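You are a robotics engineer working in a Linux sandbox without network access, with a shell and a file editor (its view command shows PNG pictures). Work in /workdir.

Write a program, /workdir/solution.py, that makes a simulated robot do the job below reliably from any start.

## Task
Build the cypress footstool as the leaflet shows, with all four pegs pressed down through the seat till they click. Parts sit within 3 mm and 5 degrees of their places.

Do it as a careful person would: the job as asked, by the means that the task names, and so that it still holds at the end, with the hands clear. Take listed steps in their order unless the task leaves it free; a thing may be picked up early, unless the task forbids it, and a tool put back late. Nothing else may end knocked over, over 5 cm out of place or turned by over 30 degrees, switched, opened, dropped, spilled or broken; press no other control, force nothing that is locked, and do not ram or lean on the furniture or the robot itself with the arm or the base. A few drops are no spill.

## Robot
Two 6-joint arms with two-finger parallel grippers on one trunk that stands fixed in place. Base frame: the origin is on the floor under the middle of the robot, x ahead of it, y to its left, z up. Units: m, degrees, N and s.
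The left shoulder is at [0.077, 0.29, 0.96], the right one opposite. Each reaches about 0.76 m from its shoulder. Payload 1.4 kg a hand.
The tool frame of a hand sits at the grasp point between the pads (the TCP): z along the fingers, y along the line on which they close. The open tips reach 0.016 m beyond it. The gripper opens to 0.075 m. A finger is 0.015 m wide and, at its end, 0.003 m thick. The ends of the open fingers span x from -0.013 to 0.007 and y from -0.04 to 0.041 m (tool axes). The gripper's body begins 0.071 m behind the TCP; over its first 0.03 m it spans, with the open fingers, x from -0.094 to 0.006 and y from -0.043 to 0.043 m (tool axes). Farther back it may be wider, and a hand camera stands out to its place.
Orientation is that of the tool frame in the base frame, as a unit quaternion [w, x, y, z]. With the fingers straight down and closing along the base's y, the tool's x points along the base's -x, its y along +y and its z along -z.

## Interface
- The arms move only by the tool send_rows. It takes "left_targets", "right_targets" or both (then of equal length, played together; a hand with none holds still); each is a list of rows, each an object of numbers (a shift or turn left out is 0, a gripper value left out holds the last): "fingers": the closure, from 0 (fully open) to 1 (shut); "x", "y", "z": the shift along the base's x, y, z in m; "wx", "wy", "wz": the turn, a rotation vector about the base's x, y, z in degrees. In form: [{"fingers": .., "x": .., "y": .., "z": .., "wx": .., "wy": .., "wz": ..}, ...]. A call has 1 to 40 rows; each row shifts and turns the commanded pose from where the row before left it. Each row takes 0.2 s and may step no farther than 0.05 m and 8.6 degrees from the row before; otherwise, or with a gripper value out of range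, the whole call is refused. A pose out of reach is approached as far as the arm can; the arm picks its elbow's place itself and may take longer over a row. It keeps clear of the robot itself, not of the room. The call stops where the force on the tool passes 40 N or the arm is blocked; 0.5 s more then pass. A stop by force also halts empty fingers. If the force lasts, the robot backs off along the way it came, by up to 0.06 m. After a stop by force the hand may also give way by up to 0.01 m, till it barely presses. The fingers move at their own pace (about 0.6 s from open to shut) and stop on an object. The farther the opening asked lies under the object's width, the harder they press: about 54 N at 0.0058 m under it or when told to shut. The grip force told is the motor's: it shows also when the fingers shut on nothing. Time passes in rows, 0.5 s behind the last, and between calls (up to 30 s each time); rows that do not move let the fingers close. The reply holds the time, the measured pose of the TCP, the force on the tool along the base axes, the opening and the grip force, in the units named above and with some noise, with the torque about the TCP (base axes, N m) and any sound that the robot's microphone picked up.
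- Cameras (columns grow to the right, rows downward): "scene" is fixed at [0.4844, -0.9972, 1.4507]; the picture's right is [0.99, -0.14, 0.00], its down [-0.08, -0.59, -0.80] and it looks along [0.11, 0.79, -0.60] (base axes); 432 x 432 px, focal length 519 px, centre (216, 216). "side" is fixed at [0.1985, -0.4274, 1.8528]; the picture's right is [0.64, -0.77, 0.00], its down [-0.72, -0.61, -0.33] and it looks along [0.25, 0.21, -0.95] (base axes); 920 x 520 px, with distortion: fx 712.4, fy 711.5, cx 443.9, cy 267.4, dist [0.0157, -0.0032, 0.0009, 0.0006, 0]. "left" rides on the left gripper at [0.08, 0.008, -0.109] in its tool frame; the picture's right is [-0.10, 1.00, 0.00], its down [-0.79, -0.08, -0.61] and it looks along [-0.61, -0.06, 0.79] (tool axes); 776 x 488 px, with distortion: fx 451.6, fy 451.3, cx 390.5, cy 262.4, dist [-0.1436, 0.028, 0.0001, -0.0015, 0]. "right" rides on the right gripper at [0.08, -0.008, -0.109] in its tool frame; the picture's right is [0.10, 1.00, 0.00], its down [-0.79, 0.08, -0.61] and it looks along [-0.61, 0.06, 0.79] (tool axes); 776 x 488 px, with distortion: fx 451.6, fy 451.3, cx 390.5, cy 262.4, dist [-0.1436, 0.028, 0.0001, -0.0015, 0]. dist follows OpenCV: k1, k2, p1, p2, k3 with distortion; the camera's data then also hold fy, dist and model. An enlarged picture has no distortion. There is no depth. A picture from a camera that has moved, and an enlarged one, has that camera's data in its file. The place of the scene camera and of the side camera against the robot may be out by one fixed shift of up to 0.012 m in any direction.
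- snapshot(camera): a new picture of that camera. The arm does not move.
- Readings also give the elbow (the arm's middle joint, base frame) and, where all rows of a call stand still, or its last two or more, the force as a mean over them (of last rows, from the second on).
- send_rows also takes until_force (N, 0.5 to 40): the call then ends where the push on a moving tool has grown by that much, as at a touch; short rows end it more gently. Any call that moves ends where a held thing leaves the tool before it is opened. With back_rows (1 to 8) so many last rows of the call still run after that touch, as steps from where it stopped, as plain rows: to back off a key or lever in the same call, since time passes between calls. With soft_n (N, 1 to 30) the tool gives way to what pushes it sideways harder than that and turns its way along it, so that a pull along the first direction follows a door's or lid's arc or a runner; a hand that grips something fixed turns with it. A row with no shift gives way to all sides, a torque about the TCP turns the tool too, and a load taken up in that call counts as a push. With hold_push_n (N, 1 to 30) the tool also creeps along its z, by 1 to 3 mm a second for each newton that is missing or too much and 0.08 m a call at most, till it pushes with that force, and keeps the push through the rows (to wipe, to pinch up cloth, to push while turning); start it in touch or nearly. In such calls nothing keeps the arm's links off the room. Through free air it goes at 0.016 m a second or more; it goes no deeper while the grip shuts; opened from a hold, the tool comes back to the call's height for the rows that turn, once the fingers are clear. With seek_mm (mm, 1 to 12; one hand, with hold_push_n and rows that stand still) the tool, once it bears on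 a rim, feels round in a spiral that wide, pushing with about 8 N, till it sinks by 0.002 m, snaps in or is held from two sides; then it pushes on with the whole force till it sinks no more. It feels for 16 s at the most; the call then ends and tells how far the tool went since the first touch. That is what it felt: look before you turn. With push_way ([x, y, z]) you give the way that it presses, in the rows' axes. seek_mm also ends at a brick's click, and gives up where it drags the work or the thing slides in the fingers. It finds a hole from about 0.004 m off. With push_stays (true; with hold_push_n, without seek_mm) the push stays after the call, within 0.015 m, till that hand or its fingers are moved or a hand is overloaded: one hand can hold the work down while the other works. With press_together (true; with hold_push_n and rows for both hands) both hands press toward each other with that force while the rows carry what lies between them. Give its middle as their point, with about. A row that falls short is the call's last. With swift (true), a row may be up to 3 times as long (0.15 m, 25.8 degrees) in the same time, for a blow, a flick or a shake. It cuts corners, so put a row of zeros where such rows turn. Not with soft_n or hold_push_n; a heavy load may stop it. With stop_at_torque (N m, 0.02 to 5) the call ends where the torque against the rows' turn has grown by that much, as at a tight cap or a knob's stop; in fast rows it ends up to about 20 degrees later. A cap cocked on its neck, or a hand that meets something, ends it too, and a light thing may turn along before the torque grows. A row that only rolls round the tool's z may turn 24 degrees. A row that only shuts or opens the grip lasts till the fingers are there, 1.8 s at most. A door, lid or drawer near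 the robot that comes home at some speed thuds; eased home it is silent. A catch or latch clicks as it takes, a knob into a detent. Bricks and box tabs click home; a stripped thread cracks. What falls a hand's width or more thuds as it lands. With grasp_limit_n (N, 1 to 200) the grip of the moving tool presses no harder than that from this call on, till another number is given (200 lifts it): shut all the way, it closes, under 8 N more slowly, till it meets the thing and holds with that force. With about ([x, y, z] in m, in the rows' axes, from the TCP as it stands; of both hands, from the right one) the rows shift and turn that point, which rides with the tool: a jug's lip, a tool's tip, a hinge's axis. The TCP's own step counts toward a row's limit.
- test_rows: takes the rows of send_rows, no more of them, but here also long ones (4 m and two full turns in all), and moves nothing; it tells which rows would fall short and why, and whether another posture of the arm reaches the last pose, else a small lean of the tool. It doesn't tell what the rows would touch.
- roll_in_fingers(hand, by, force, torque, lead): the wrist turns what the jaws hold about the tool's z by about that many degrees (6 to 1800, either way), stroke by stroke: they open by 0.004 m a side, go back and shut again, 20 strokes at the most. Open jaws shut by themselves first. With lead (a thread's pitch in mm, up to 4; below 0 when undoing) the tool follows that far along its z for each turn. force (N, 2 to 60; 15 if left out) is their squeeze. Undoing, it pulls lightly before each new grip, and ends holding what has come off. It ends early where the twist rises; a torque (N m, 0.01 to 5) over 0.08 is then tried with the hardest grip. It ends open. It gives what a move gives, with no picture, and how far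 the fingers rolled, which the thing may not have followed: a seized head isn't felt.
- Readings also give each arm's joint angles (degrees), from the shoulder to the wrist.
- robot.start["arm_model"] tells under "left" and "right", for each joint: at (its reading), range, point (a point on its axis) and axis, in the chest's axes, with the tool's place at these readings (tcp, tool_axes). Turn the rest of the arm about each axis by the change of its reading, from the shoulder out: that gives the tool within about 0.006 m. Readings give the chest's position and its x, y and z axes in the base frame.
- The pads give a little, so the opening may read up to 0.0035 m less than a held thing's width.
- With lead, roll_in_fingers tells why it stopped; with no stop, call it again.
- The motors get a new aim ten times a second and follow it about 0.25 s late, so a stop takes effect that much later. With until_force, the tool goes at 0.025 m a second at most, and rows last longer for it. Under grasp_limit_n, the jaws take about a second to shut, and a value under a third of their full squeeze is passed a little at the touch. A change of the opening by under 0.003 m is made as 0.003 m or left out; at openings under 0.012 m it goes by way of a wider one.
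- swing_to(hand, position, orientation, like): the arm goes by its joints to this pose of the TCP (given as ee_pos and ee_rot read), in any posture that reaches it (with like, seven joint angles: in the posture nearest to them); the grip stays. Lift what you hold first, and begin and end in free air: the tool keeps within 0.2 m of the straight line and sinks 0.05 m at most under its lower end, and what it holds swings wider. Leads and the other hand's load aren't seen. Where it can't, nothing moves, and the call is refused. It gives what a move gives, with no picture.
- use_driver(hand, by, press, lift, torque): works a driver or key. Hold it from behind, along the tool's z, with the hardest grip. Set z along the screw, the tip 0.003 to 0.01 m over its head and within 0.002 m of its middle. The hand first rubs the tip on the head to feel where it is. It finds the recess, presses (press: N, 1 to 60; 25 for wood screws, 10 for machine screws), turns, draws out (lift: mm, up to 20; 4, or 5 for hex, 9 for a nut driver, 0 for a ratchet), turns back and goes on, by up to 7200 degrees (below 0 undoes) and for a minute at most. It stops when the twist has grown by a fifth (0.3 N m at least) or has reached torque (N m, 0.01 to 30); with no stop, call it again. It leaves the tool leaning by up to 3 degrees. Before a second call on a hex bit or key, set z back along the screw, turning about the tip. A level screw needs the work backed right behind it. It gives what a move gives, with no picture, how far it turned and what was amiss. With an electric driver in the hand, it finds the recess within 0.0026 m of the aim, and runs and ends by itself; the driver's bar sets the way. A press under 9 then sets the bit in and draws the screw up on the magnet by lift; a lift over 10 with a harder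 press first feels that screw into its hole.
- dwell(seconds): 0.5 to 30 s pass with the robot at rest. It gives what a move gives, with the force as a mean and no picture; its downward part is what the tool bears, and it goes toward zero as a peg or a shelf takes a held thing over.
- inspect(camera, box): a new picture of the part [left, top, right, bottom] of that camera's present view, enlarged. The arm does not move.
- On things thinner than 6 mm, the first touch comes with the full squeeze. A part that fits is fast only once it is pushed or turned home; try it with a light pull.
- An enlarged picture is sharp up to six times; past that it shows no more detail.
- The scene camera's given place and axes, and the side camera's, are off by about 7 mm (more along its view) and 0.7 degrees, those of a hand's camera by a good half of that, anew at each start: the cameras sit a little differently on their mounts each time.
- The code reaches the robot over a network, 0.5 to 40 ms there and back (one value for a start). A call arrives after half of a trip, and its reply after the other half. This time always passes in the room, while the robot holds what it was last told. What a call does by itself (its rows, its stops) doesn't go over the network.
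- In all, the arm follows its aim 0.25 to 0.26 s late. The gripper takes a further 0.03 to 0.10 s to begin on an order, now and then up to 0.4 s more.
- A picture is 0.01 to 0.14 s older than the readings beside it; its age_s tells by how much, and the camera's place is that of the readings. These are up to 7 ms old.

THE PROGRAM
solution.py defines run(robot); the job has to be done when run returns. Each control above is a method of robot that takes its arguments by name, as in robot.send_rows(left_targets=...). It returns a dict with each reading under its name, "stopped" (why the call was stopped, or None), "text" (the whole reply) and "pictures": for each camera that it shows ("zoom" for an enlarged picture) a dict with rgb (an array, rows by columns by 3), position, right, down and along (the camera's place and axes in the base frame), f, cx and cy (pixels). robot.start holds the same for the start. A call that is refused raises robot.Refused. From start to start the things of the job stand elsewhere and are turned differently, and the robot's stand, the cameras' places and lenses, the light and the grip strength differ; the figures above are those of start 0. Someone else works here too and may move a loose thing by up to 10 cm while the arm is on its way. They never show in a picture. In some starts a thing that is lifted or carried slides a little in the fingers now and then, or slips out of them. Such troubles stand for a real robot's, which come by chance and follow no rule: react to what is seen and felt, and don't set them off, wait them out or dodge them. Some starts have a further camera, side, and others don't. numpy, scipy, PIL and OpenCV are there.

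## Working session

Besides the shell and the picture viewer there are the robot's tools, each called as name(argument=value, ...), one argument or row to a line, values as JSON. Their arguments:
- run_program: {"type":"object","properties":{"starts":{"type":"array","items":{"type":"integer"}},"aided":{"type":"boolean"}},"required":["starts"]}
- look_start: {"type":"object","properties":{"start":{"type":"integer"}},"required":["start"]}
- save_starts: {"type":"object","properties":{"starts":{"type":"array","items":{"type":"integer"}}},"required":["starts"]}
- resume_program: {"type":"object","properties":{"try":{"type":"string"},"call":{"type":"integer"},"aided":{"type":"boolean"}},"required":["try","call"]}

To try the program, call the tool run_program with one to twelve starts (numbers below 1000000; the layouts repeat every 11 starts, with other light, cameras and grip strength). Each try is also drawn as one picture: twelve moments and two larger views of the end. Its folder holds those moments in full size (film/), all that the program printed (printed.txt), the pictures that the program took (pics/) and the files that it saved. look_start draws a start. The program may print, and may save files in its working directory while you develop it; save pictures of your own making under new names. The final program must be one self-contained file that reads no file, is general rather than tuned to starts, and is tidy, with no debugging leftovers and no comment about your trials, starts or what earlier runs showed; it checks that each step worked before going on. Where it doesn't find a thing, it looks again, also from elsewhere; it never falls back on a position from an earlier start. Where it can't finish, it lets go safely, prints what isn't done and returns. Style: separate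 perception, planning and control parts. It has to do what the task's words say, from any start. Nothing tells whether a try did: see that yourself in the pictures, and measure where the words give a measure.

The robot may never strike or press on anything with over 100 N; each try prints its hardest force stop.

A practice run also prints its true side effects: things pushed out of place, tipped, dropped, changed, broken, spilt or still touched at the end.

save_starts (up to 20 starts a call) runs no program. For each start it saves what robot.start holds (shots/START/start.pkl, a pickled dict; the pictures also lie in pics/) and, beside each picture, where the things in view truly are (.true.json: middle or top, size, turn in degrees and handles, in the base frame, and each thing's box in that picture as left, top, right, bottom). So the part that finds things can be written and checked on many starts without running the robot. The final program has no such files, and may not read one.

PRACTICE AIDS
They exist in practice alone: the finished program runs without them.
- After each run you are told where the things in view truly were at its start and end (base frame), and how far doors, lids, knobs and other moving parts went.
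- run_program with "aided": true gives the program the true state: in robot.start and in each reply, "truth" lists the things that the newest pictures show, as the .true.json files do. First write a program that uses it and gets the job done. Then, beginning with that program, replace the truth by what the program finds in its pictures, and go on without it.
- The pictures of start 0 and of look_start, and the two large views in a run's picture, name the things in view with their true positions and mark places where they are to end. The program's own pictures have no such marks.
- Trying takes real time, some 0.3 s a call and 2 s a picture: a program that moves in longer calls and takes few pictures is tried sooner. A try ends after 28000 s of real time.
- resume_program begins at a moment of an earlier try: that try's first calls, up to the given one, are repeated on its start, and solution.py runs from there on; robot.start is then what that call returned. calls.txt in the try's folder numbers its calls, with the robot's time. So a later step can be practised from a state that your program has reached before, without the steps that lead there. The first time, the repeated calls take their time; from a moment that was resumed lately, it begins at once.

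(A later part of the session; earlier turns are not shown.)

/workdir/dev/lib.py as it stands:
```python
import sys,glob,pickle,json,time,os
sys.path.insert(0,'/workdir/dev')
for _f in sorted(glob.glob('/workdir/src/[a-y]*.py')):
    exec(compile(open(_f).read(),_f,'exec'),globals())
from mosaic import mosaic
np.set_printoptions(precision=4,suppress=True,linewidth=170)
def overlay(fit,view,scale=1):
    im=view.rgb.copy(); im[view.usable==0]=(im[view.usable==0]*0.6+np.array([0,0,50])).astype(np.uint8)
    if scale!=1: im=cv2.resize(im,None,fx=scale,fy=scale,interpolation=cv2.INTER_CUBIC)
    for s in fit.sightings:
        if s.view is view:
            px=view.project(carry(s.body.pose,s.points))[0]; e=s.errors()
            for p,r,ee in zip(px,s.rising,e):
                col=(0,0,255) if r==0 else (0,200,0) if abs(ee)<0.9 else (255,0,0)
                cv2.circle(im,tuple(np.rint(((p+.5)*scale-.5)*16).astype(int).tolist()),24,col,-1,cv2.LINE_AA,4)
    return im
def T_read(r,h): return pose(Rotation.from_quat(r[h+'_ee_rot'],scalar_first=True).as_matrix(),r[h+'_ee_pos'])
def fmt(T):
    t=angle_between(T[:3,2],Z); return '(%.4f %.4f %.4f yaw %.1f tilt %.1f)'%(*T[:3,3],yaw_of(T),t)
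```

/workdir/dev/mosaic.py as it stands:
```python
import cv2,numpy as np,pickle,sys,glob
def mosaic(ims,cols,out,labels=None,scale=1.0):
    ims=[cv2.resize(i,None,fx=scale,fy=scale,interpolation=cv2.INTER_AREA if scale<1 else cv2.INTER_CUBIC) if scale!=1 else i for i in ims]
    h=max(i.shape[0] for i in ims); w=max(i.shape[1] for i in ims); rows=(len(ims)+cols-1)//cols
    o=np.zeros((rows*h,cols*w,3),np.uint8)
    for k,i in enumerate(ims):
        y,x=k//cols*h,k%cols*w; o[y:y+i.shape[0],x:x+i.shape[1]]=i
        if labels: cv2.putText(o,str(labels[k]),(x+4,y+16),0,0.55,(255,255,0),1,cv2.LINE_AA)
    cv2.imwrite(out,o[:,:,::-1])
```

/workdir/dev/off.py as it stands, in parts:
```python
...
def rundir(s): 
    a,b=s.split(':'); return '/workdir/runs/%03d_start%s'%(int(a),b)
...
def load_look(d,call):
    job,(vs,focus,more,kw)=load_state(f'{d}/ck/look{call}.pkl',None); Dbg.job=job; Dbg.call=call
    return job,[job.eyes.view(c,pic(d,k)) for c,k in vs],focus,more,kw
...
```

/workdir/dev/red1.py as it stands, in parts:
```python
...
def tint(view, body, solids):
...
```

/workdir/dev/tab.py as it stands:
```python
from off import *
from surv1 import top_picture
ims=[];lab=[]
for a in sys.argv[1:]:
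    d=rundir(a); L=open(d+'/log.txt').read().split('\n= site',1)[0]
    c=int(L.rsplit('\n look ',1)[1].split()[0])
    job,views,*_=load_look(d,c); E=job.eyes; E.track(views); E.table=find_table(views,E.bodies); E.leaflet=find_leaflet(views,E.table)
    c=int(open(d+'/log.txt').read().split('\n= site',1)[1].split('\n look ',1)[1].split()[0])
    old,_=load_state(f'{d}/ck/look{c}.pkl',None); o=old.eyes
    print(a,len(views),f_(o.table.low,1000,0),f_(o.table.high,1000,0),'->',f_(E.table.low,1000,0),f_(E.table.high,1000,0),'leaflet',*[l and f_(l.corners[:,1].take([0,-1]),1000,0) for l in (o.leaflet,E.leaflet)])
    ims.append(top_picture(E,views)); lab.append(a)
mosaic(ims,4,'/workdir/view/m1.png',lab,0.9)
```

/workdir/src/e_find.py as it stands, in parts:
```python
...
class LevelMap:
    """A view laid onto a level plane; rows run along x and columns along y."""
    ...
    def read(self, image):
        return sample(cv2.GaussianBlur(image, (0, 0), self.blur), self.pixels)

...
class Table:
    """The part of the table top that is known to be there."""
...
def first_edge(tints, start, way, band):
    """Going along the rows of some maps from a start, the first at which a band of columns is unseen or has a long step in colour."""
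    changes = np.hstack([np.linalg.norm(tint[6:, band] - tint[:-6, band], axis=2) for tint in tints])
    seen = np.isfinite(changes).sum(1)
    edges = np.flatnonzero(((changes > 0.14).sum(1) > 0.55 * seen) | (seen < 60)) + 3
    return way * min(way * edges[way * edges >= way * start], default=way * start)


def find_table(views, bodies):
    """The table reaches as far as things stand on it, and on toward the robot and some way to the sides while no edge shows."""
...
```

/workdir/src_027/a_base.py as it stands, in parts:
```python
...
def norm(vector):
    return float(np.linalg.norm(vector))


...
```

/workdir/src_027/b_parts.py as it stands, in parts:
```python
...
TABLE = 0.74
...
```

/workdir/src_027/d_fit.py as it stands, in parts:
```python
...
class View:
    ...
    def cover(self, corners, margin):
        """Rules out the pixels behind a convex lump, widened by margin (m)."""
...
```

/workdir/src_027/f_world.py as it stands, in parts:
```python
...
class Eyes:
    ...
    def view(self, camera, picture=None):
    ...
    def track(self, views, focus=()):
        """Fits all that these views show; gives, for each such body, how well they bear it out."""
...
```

View /workdir/view/m1.png

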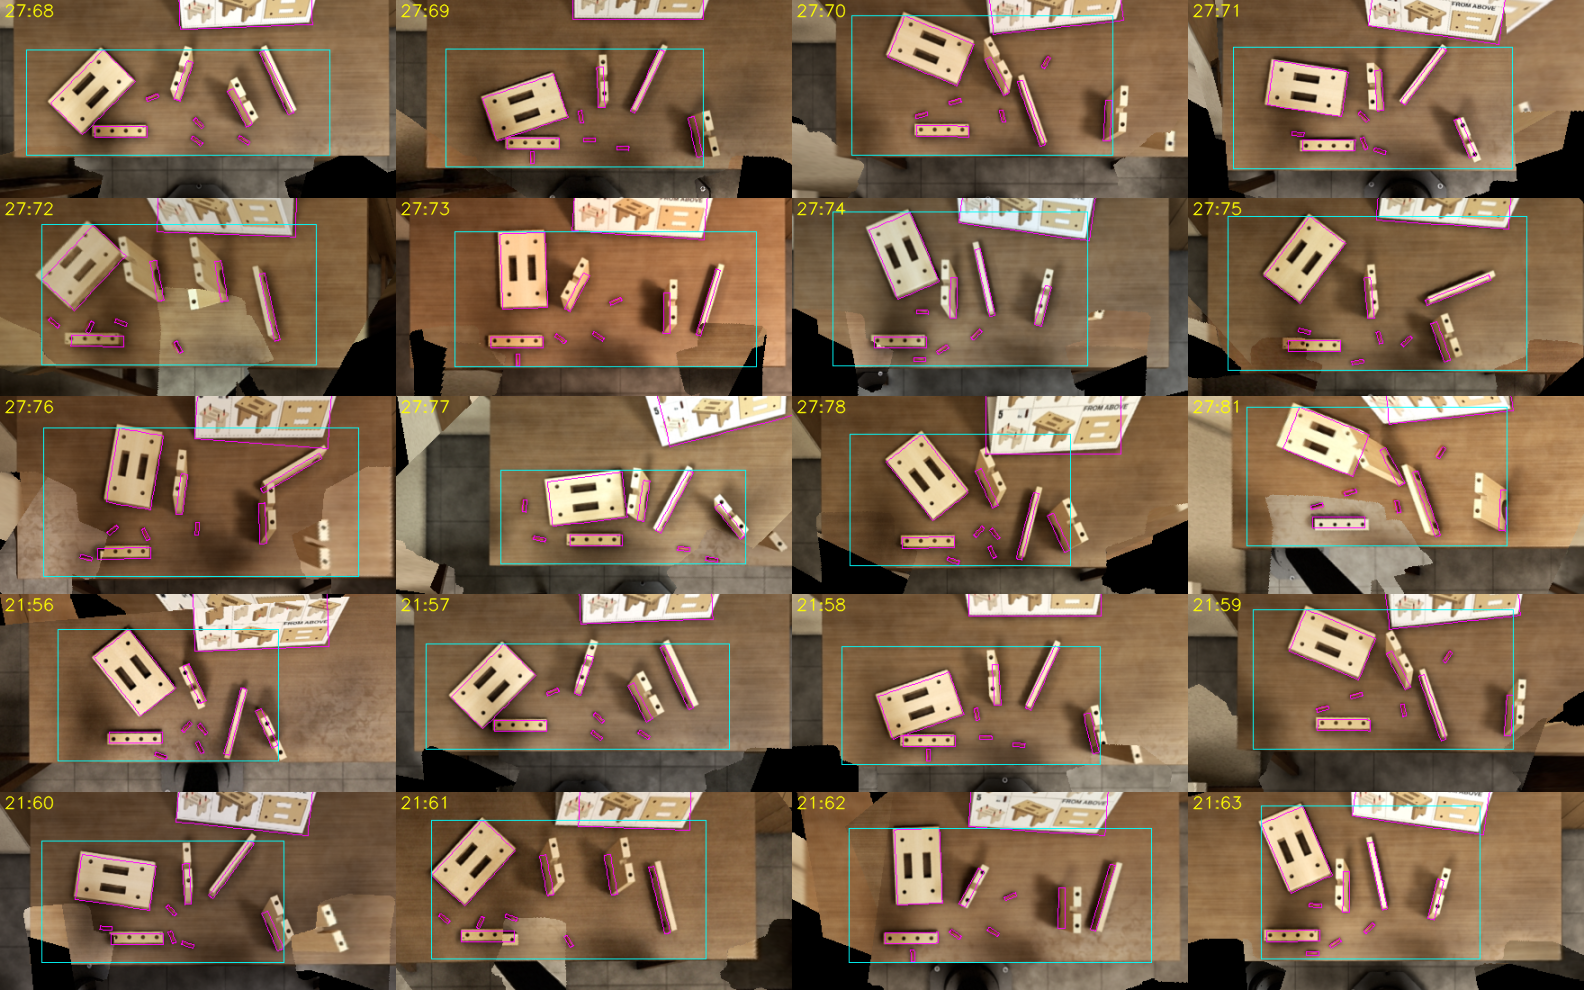

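```bash
cd /workdir && grep -n "def cover" -A16 src/d_fit.py && dev/ed <<'E'
sub('e_','''    for view in views:
        level = LevelMap(view, TABLE)
        colours''','''    for view in views:
        for body in bodies:
            view.cover(body.corners, 0.004)
        level = LevelMap(view, TABLE)
        colours''')
E
cd dev && python tab.py 27:{68..78} 27:81 21:{56..67} 19:{44..55}; cat /tmp/mc1.txt | cut -c1-260
```

```text
86:    def cover(self, corners, margin):
87-        """Rules out the pixels behind a convex lump, widened by margin (m)."""
88-        local = carry(inverse(self.pose), corners)
89-        front, back = local[local[:, 2] >= 0.01], local[local[:, 2] < 0.01]
90-        if len(front) == 0:
91-            return
92-        cuts = [a + (b - a) * (a[2] - 0.01) / (a[2] - b[2]) for a in front for b in back]
93-        local = np.vstack([front] + cuts)
94-        ring = np.array([(math.cos(a), math.sin(a), 0) for a in np.arange(8) * np.pi / 4]) * margin
95-        local = (local[:, None] + ring).reshape(-1, 3)
96-        pixels = (local[:, :2] / local[:, 2:] * self.f + self.centre).clip(-2e4, 2e4)
97-        cv2.fillConvexPoly(self.usable, cv2.convexHull(np.rint(pixels).astype(np.int32)), 0)
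98-
99-    @cached_property
100-    def red(self):
101-        red, green, _ = cv2.split(cv2.GaussianBlur(self.rgb.astype(np.float32), (0, 0), 0.6))
102-        return np.maximum(400 * (red - green) / (red + green + 25), 0)
27:68 4 [344 -318] [694 491] -> [344 -438] [694 572] leaflet [-381 68] [-381 68]
27:69 4 [304 -365] [696 371] -> [304 -364] [696 492] leaflet [-365 63] [-365 70]
27:70 4 [342 -407] [807 340] -> [342 -408] [808 460] leaflet [-444 15] [-444 15]
27:71 4 [296 -299] [702 395] -> [296 -420] [702 508] leaflet [-377 33] [-375 24]
27:72 4 [304 -273] [770 520] -> [304 -394] [770 520] leaflet [-325 128] [-325 128]
27:73 4 [299 -423] [745 345] -> [298 -542] [746 464] leaflet [-367 55] [-368 55]
27:74 4 [300 -205] [812 404] -> [300 -326] [812 524] leaflet [-330 68] [-331 68]
27:75 4 [286 -350] [798 405] -> [286 -470] [798 526] leaflet [-409 15] [-409 15]
27:76 4 [258 -413] [753 394] -> [260 -534] [752 514] leaflet [-433 -6] [-435 10]
27:77 4 [300 -505] [612 239] -> [300 -506] [612 310] leaflet [-678 -194] [-679 -178]
27:78 4 [294 -269] [733 345] -> [294 -388] [732 466] leaflet [-435 15] [-436 28]
27:81 4 [362 -404] [823 343] -> [362 -404] [822 462] leaflet [-424 15] [-399 20]
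21:56 4 [304 -267] [742 346] -> [304 -268] [742 466] leaflet [-436 18] [-436 23]
21:57 4 [342 -332] [693 477] -> [342 -452] [694 560] leaflet [-396 53] [-396 53]
21:58 4 [292 -365] [687 372] -> [292 -366] [686 492] leaflet [-370 65] [-370 70]
21:59 4 [342 -425] [809 322] -> [342 -424] [808 442] leaflet [-449 14] [-449 14]
21:60 4 [290 -286] [697 409] -> [292 -286] [698 522] leaflet [-366 47] [-366 47]
21:61 4 [304 -254] [765 541] -> [304 -374] [766 542] leaflet [-324 43] [-319 92]
21:62 4 [293 -418] [740 349] -> [292 -538] [740 468] leaflet [-382 54] [-382 54]
21:63 4 [302 -194] [813 415] -> [302 -314] [812 416] leaflet [-325 79] [-325 79]
21:64 4 [298 -329] [809 427] -> [298 -448] [808 546] leaflet [-384 35] [-384 35]
21:65 1 [240 -413] [738 337] -> [240 -412] [738 448] leaflet [-397 -29] None
21:66 4 [306 -508] [617 235] -> [306 -508] [616 304] leaflet [-678 -164] [-679 -164]
21:67 4 [304 -271] [745 340] -> [304 -272] [744 460] leaflet [-441 12] [-441 18]
19:44 4 [302 -503] [615 240] -> [302 -504] [614 312] leaflet [-678 -162] [-678 -161]
19:45 4 [302 -275] [741 336] -> [300 -276] [742 456] leaflet [-446 3] [-446 13]
19:46 4 [352 -317] [703 491] -> [352 -438] [704 574] leaflet [-376 68] [-376 68]
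19:47 4 [304 -365] [698 372] -> [304 -364] [698 492] leaflet [-364 68] [-364 68]
19:48 4 [346 -417] [808 331] -> [346 -416] [808 452] leaflet [-444 25] [-443 25]
19:49 4 [308 -279] [716 416] -> [308 -280] [716 528] leaflet [-366 57] [-367 57]
19:50 4 [298 -257] [762 538] -> [298 -376] [762 538] leaflet [-329 33] [-329 117]
19:51 4 [299 -436] [745 333] -> [300 -556] [744 452] leaflet [-397 34] [-397 34]
19:52 4 [296 -202] [806 409] -> [296 -322] [806 528] leaflet [-326 73] [-326 73]
19:53 4 [294 -332] [805 423] -> [294 -452] [804 544] leaflet [-388 30] [-389 30]
19:54 4 [250 -410] [744 397] -> [250 -530] [744 516] leaflet [-424 2] [-425 10]
19:55 4 [300 -488] [613 256] -> [300 -488] [612 324] leaflet [-631 -132] [-632 -132]
100 027_start72 6 OK 89s rL lP* lL (dropped rail [489 -160]) <no hand can bring the rail to its place> lL rL rR lS lP lP lP lP* rP
101 027_start73 7 OK 55s rP* rL lL (moved rail [474 -361]) rR lS rP rP lP lP* rP
102 027_start74 8 OK 43s lP* lL rL rR lS (dropped peg [377 122]) lP rP lP lS> lP
```

View /workdir/view/m1.png

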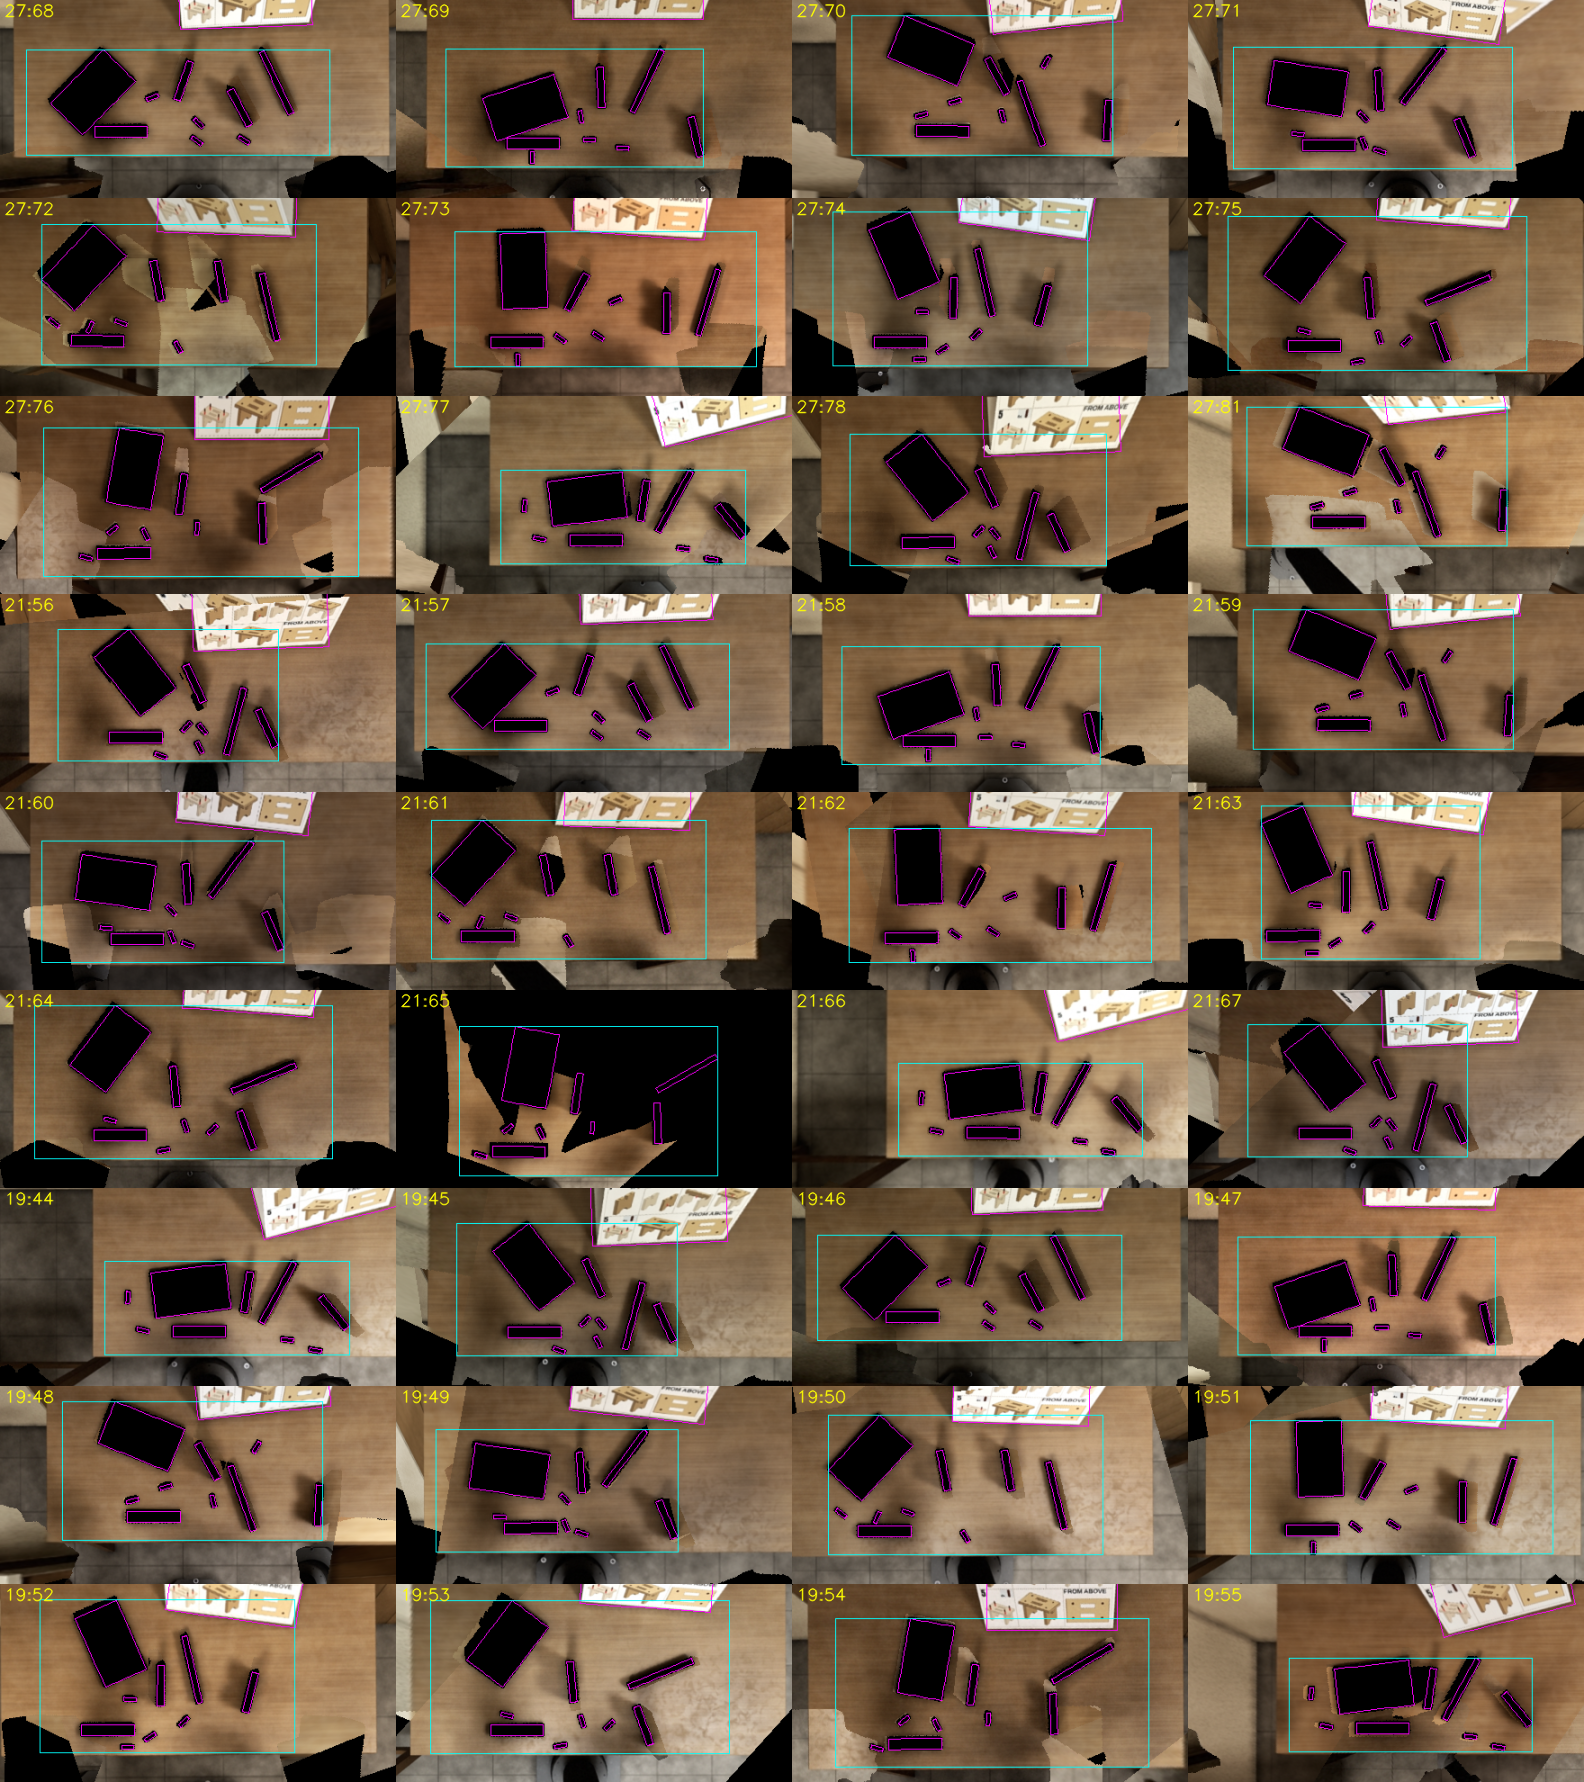

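```bash
cd /workdir && dev/ed <<'E'
sub('e_',"view.cover(body.corners, 0.004)","view.cover(body.corners, 0.02)")
E
cd dev && python tab.py 27:{68..78} 27:81 21:{56..64} 21:66 21:67 19:{44..52} | cut -c1-120; cat /tmp/mc1.txt | cut -c1-260
```

```text
27:68 4 [344 -318] [694 491] -> [344 -438] [694 572] leaflet [-381 68] [-381 68]
27:69 4 [304 -365] [696 371] -> [304 -364] [696 492] leaflet [-365 63] [-365 70]
27:70 4 [342 -407] [807 340] -> [342 -408] [808 460] leaflet [-444 15] [-444 15]
27:71 4 [296 -299] [702 395] -> [296 -420] [702 508] leaflet [-377 33] [-376 24]
27:72 4 [304 -273] [770 520] -> [304 -394] [770 520] leaflet [-325 128] [-324 128]
27:73 4 [299 -423] [745 345] -> [298 -542] [746 464] leaflet [-367 55] [-368 55]
27:74 4 [300 -205] [812 404] -> [300 -326] [812 524] leaflet [-330 68] [-330 68]
27:75 4 [286 -350] [798 405] -> [286 -470] [798 526] leaflet [-409 15] [-409 15]
27:76 4 [258 -413] [753 394] -> [258 -534] [752 514] leaflet [-433 -6] [-435 10]
27:77 4 [300 -505] [612 239] -> [300 -506] [612 310] leaflet [-678 -194] [-679 -193]
27:78 4 [294 -269] [733 345] -> [294 -388] [732 466] leaflet [-435 15] [-436 33]
27:81 4 [362 -404] [823 343] -> [362 -404] [822 462] leaflet [-424 15] [-394 20]
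21:56 4 [304 -267] [742 346] -> [304 -268] [742 466] leaflet [-436 18] [-436 33]
21:57 4 [342 -332] [693 477] -> [342 -452] [694 560] leaflet [-396 53] [-396 54]
21:58 4 [292 -365] [687 372] -> [292 -366] [686 492] leaflet [-370 65] [-370 70]
21:59 4 [342 -425] [809 322] -> [342 -424] [808 442] leaflet [-449 14] [-449 32]
21:60 4 [290 -286] [697 409] -> [292 -286] [698 522] leaflet [-366 47] [-366 47]
21:61 4 [304 -254] [765 541] -> [304 -374] [766 542] leaflet [-324 43] [-319 92]
21:62 4 [293 -418] [740 349] -> [292 -538] [740 468] leaflet [-382 54] [-382 54]
21:63 4 [302 -194] [813 415] -> [302 -314] [812 416] leaflet [-325 79] [-325 79]
21:64 4 [298 -329] [809 427] -> [298 -448] [808 546] leaflet [-384 35] [-384 35]
21:66 4 [306 -508] [617 235] -> [306 -508] [616 304] leaflet [-678 -164] [-679 -164]
21:67 4 [304 -271] [745 340] -> [304 -272] [744 460] leaflet [-441 12] [-441 27]
19:44 4 [302 -503] [615 240] -> [302 -504] [614 312] leaflet [-678 -162] [-678 -162]
19:45 4 [302 -275] [741 336] -> [300 -276] [742 456] leaflet [-446 3] [-446 23]
19:46 4 [352 -317] [703 491] -> [352 -438] [704 574] leaflet [-376 68] [-376 68]
19:47 4 [304 -365] [698 372] -> [304 -364] [698 492] leaflet [-364 68] [-364 68]
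19:48 4 [346 -417] [808 331] -> [346 -416] [808 452] leaflet [-444 25] [-437 37]
19:49 4 [308 -279] [716 416] -> [308 -280] [716 528] leaflet [-366 57] [-367 57]
19:50 4 [298 -257] [762 538] -> [298 -376] [762 538] leaflet [-329 33] [-329 117]
19:51 4 [299 -436] [745 333] -> [300 -556] [744 452] leaflet [-397 34] [-397 34]
19:52 4 [296 -202] [806 409] -> [296 -322] [806 528] leaflet [-326 73] [-326 73]
100 027_start72 6 OK 89s rL lP* lL (dropped rail [489 -160]) <no hand can bring the rail to its place> lL rL rR lS lP lP lP lP* rP
101 027_start73 7 OK 55s rP* rL lL (moved rail [474 -361]) rR lS rP rP lP lP* rP
102 027_start74 8 OK 43s lP* lL rL rR lS (dropped peg [377 122]) lP rP lP lS> lP
103 027_start75 9 OK 43s rR* (moved peg [338 -109]) lP* rL lL rR lS lP rP rP lP
104 027_start76 10 OK 52s rL rL rR lS rP lP rP lP* rP
```

```bash
cd /workdir/dev && cat > t6.py <<'E'
from off import *
import off
_fe=off.first_edge
import lib
def fe(tints,start,way,band):
    changes=np.hstack([np.linalg.norm(t[6:,band]-t[:-6,band],axis=2) for t in tints]); seen=np.isfinite(changes).sum(1); st=(changes>0.14).sum(1)
    print(way,start,' '.join('%d/%d'%(st[k-3],seen[k-3]) for k in range(start,start+way*40,way*3) if k-3<len(st)))
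    return _fe(tints,start,way,band)
lib.first_edge=fe
for a in sys.argv[1:]:
    d=rundir(a); L=open(d+'/log.txt').read().split('\n= site',1)[0]
    c=int(L.rsplit('\n look ',1)[1].split()[0])
    job,views,*_=load_look(d,c); E=job.eyes; E.track(views); print(a); find_table(views,E.bodies)
E
python t6.py 27:69 27:70 21:56 27:72 27:77
```

```text
27:69
-1 58 120/1165 77/1174 857/1183 1195/1195 1153/1153 895/1147 900/1100 430/1056 399/1014 496/975 409/942 453/911 493/880 446/844
-1 148 14/89 6/100 24/112 28/125 51/141 39/166 21/181 12/206 2/237 12/258 5/268 8/279 6/291 7/305
1 516 21/177 35/194 37/212 36/235 29/268 38/292 57/311 32/316 15/324 19/338 17/354 25/361 20/369 10/375
27:70
-1 87 19/952 114/1140 99/1246 42/1323 136/1374 688/1437 1455/1455 1479/1479 1088/1478 821/1475 372/1471 393/1468 412/1465 419/1462
-1 126 0/60 2/57 0/57 4/104 9/161 34/161 33/161 24/160 11/160 1/160 1/159 1/158 0/156 1/174
1 500 6/397 1/399 9/399 5/399 12/400 8/400 16/382 20/362 6/341 1/321 13/300 6/282 7/283 0/283
21:56
-1 55 28/721 438/787 898/898 988/988 876/1058 843/1118 329/1123 405/1106 360/1081 368/1059 377/1035 359/1009 397/969 467/946
-1 196 45/190 16/210 16/229 54/250 40/287 18/310 16/315 3/323 3/331 3/345 2/362 9/376 13/383 19/384
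1 503 20/318 22/320 22/320 29/320 33/321 35/324 40/325 37/351 31/349 37/348 28/347 26/345 20/344 9/343
27:72
-1 72 54/734 41/850 14/1010 11/1120 33/1131 31/1151 137/1157 1087/1160 1157/1157 1150/1153 825/1146 456/1134 331/1126 328/1116
-1 193 57/175 51/221 73/263 48/311 30/371 5/393 0/394 0/395 1/385 1/370 0/357 2/343 2/330 2/317
1 590 2/177 1/200 0/224 0/238 0/245 0/265 0/275 1/269 0/246 0/220 0/213 0/214 0/222 0/220
27:77
-1 54 29/1158 293/1150 1137/1137 1127/1127 742/1119 529/1125 260/1139 359/1129 579/1120 256/1112 435/1105 359/1094 378/1082 219/1070
-1 77 0/78 2/86 0/93 0/101 0/110 0/113 0/121 0/135 0/142 0/147 0/153 2/150 0/138 0/113
1 449 3/256 12/257 8/260 4/275 7/321 10/367 12/397 1/417 14/416 15/408 20/405 28/406 23/405 28/407
```

```bash
cd /workdir && dev/ed <<'E'
sub('e_',"view.cover(body.corners, 0.02)","view.cover(body.corners, 0.006)")
cut('e_','def first_edge(','def find_table','''def rows_to_edge(tints, start, way, band):
    """How many rows of some maps lie between a start and the first at which a band of columns is unseen or has a long step in colour."""
    changes = np.hstack([np.linalg.norm(tint[6:, band] - tint[:-6, band], axis=2) for tint in tints])
    seen = np.isfinite(changes).sum(1)
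    is_edge = np.pad(((changes > 0.14).sum(1) > 0.55 * seen) | (seen < 60), 3, constant_values=True)
    return is_edge[min(start, len(is_edge) - 1)::way].argmax()


''')
cut('e_','    near = min(near, first_edge','    return Table(','''    near -= max(rows_to_edge(tints, near + 1, -1, np.s_[right:left]) - 1, 0)
    tints = [tint.swapaxes(0, 1) for tint in tints]
    right, left = (start + way * np.clip(rows_to_edge(tints, start, way, np.s_[near + 5:near + 125]) - 15, 0, 60)
                   for start, way in ((right, -1), (left, 1)))
''')
E
cd dev && python tab.py 27:{68..78} 27:81 21:{56..64} 21:66 21:67 19:{44..55} 16:{33..41} | cut -c1-120
```

```text
27:68 4 [344 -318] [694 491] -> [344 -438] [694 572] leaflet [-381 68] [-381 68]
27:69 4 [304 -365] [696 371] -> [304 -484] [696 492] leaflet [-365 63] [-365 70]
27:70 4 [342 -407] [807 340] -> [342 -528] [808 460] leaflet [-444 15] [-444 15]
27:71 4 [296 -299] [702 395] -> [296 -420] [702 508] leaflet [-377 33] [-375 24]
27:72 4 [304 -273] [770 520] -> [304 -394] [770 624] leaflet [-325 128] [-325 128]
27:73 4 [299 -423] [745 345] -> [298 -542] [746 464] leaflet [-367 55] [-368 55]
27:74 4 [300 -205] [812 404] -> [300 -326] [812 524] leaflet [-330 68] [-330 68]
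27:75 4 [286 -350] [798 405] -> [286 -470] [798 526] leaflet [-409 15] [-409 15]
27:76 4 [258 -413] [753 394] -> [260 -534] [752 514] leaflet [-433 -6] [-435 10]
27:77 4 [300 -505] [612 239] -> [300 -626] [612 310] leaflet [-678 -194] [-679 -193]
27:78 4 [294 -269] [733 345] -> [294 -388] [732 466] leaflet [-435 15] [-436 28]
27:81 4 [362 -404] [823 343] -> [362 -524] [822 462] leaflet [-424 15] [-428 20]
21:56 4 [304 -267] [742 346] -> [304 -388] [742 466] leaflet [-436 18] [-436 23]
21:57 4 [342 -332] [693 477] -> [342 -452] [694 560] leaflet [-396 53] [-396 53]
21:58 4 [292 -365] [687 372] -> [292 -486] [686 492] leaflet [-370 65] [-370 70]
21:59 4 [342 -425] [809 322] -> [342 -544] [808 442] leaflet [-449 14] [-449 14]
21:60 4 [290 -286] [697 409] -> [292 -406] [698 522] leaflet [-366 47] [-366 47]
21:61 4 [304 -254] [765 541] -> [304 -374] [766 624] leaflet [-324 43] [-319 92]
21:62 4 [293 -418] [740 349] -> [292 -538] [740 468] leaflet [-382 54] [-382 54]
21:63 4 [302 -194] [813 415] -> [302 -314] [812 536] leaflet [-325 79] [-325 79]
21:64 4 [298 -329] [809 427] -> [298 -448] [808 546] leaflet [-384 35] [-384 35]
21:66 4 [306 -508] [617 235] -> [306 -626] [616 304] leaflet [-678 -164] [-679 -165]
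21:67 4 [304 -271] [745 340] -> [304 -392] [744 460] leaflet [-441 12] [-441 18]
19:44 4 [302 -503] [615 240] -> [302 -624] [614 312] leaflet [-678 -162] [-678 -162]
19:45 4 [302 -275] [741 336] -> [300 -396] [742 456] leaflet [-446 3] [-446 13]
19:46 4 [352 -317] [703 491] -> [352 -438] [704 574] leaflet [-376 68] [-376 68]
19:47 4 [304 -365] [698 372] -> [304 -484] [698 492] leaflet [-364 68] [-364 68]
19:48 4 [346 -417] [808 331] -> [346 -536] [808 452] leaflet [-444 25] [-443 24]
19:49 4 [308 -279] [716 416] -> [308 -400] [716 528] leaflet [-366 57] [-367 57]
19:50 4 [298 -257] [762 538] -> [298 -376] [762 624] leaflet [-329 33] [-329 117]
19:51 4 [299 -436] [745 333] -> [300 -556] [744 452] leaflet [-397 34] [-397 34]
19:52 4 [296 -202] [806 409] -> [296 -322] [806 528] leaflet [-326 73] [-326 73]
19:53 4 [294 -332] [805 423] -> [294 -452] [804 544] leaflet [-388 30] [-389 30]
19:54 4 [250 -410] [744 397] -> [250 -530] [744 516] leaflet [-424 2] [-425 10]
19:55 4 [300 -488] [613 256] -> [300 -608] [612 324] leaflet [-631 -132] [-631 -132]
16:33 4 [304 -490] [615 254] -> [304 -610] [614 322] leaflet [-643 -134] [-644 -134]
16:34 4 [296 -270] [736 344] -> [296 -390] [736 464] leaflet [-436 23] [-436 23]
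16:35 4 [342 -327] [693 482] -> [342 -446] [692 564] leaflet [-386 68] [-386 68]
16:36 4 [296 -377] [689 359] -> [296 -496] [688 480] leaflet [-375 65] [-375 65]
16:37 4 [344 -418] [808 329] -> [344 -538] [808 450] leaflet [-444 25] [-444 22]
16:38 4 [288 -287] [694 406] -> [290 -406] [694 518] leaflet [-363 47] [-364 46]
16:39 4 [292 -254] [755 541] -> [292 -374] [756 624] leaflet [-329 38] [-324 117]
16:40 4 [300 -427] [745 342] -> [300 -548] [746 462] leaflet [-372 55] [-372 55]
16:41 4 [288 -195] [800 414] -> [288 -316] [800 534] leaflet [-321 79] [-321 79]
```

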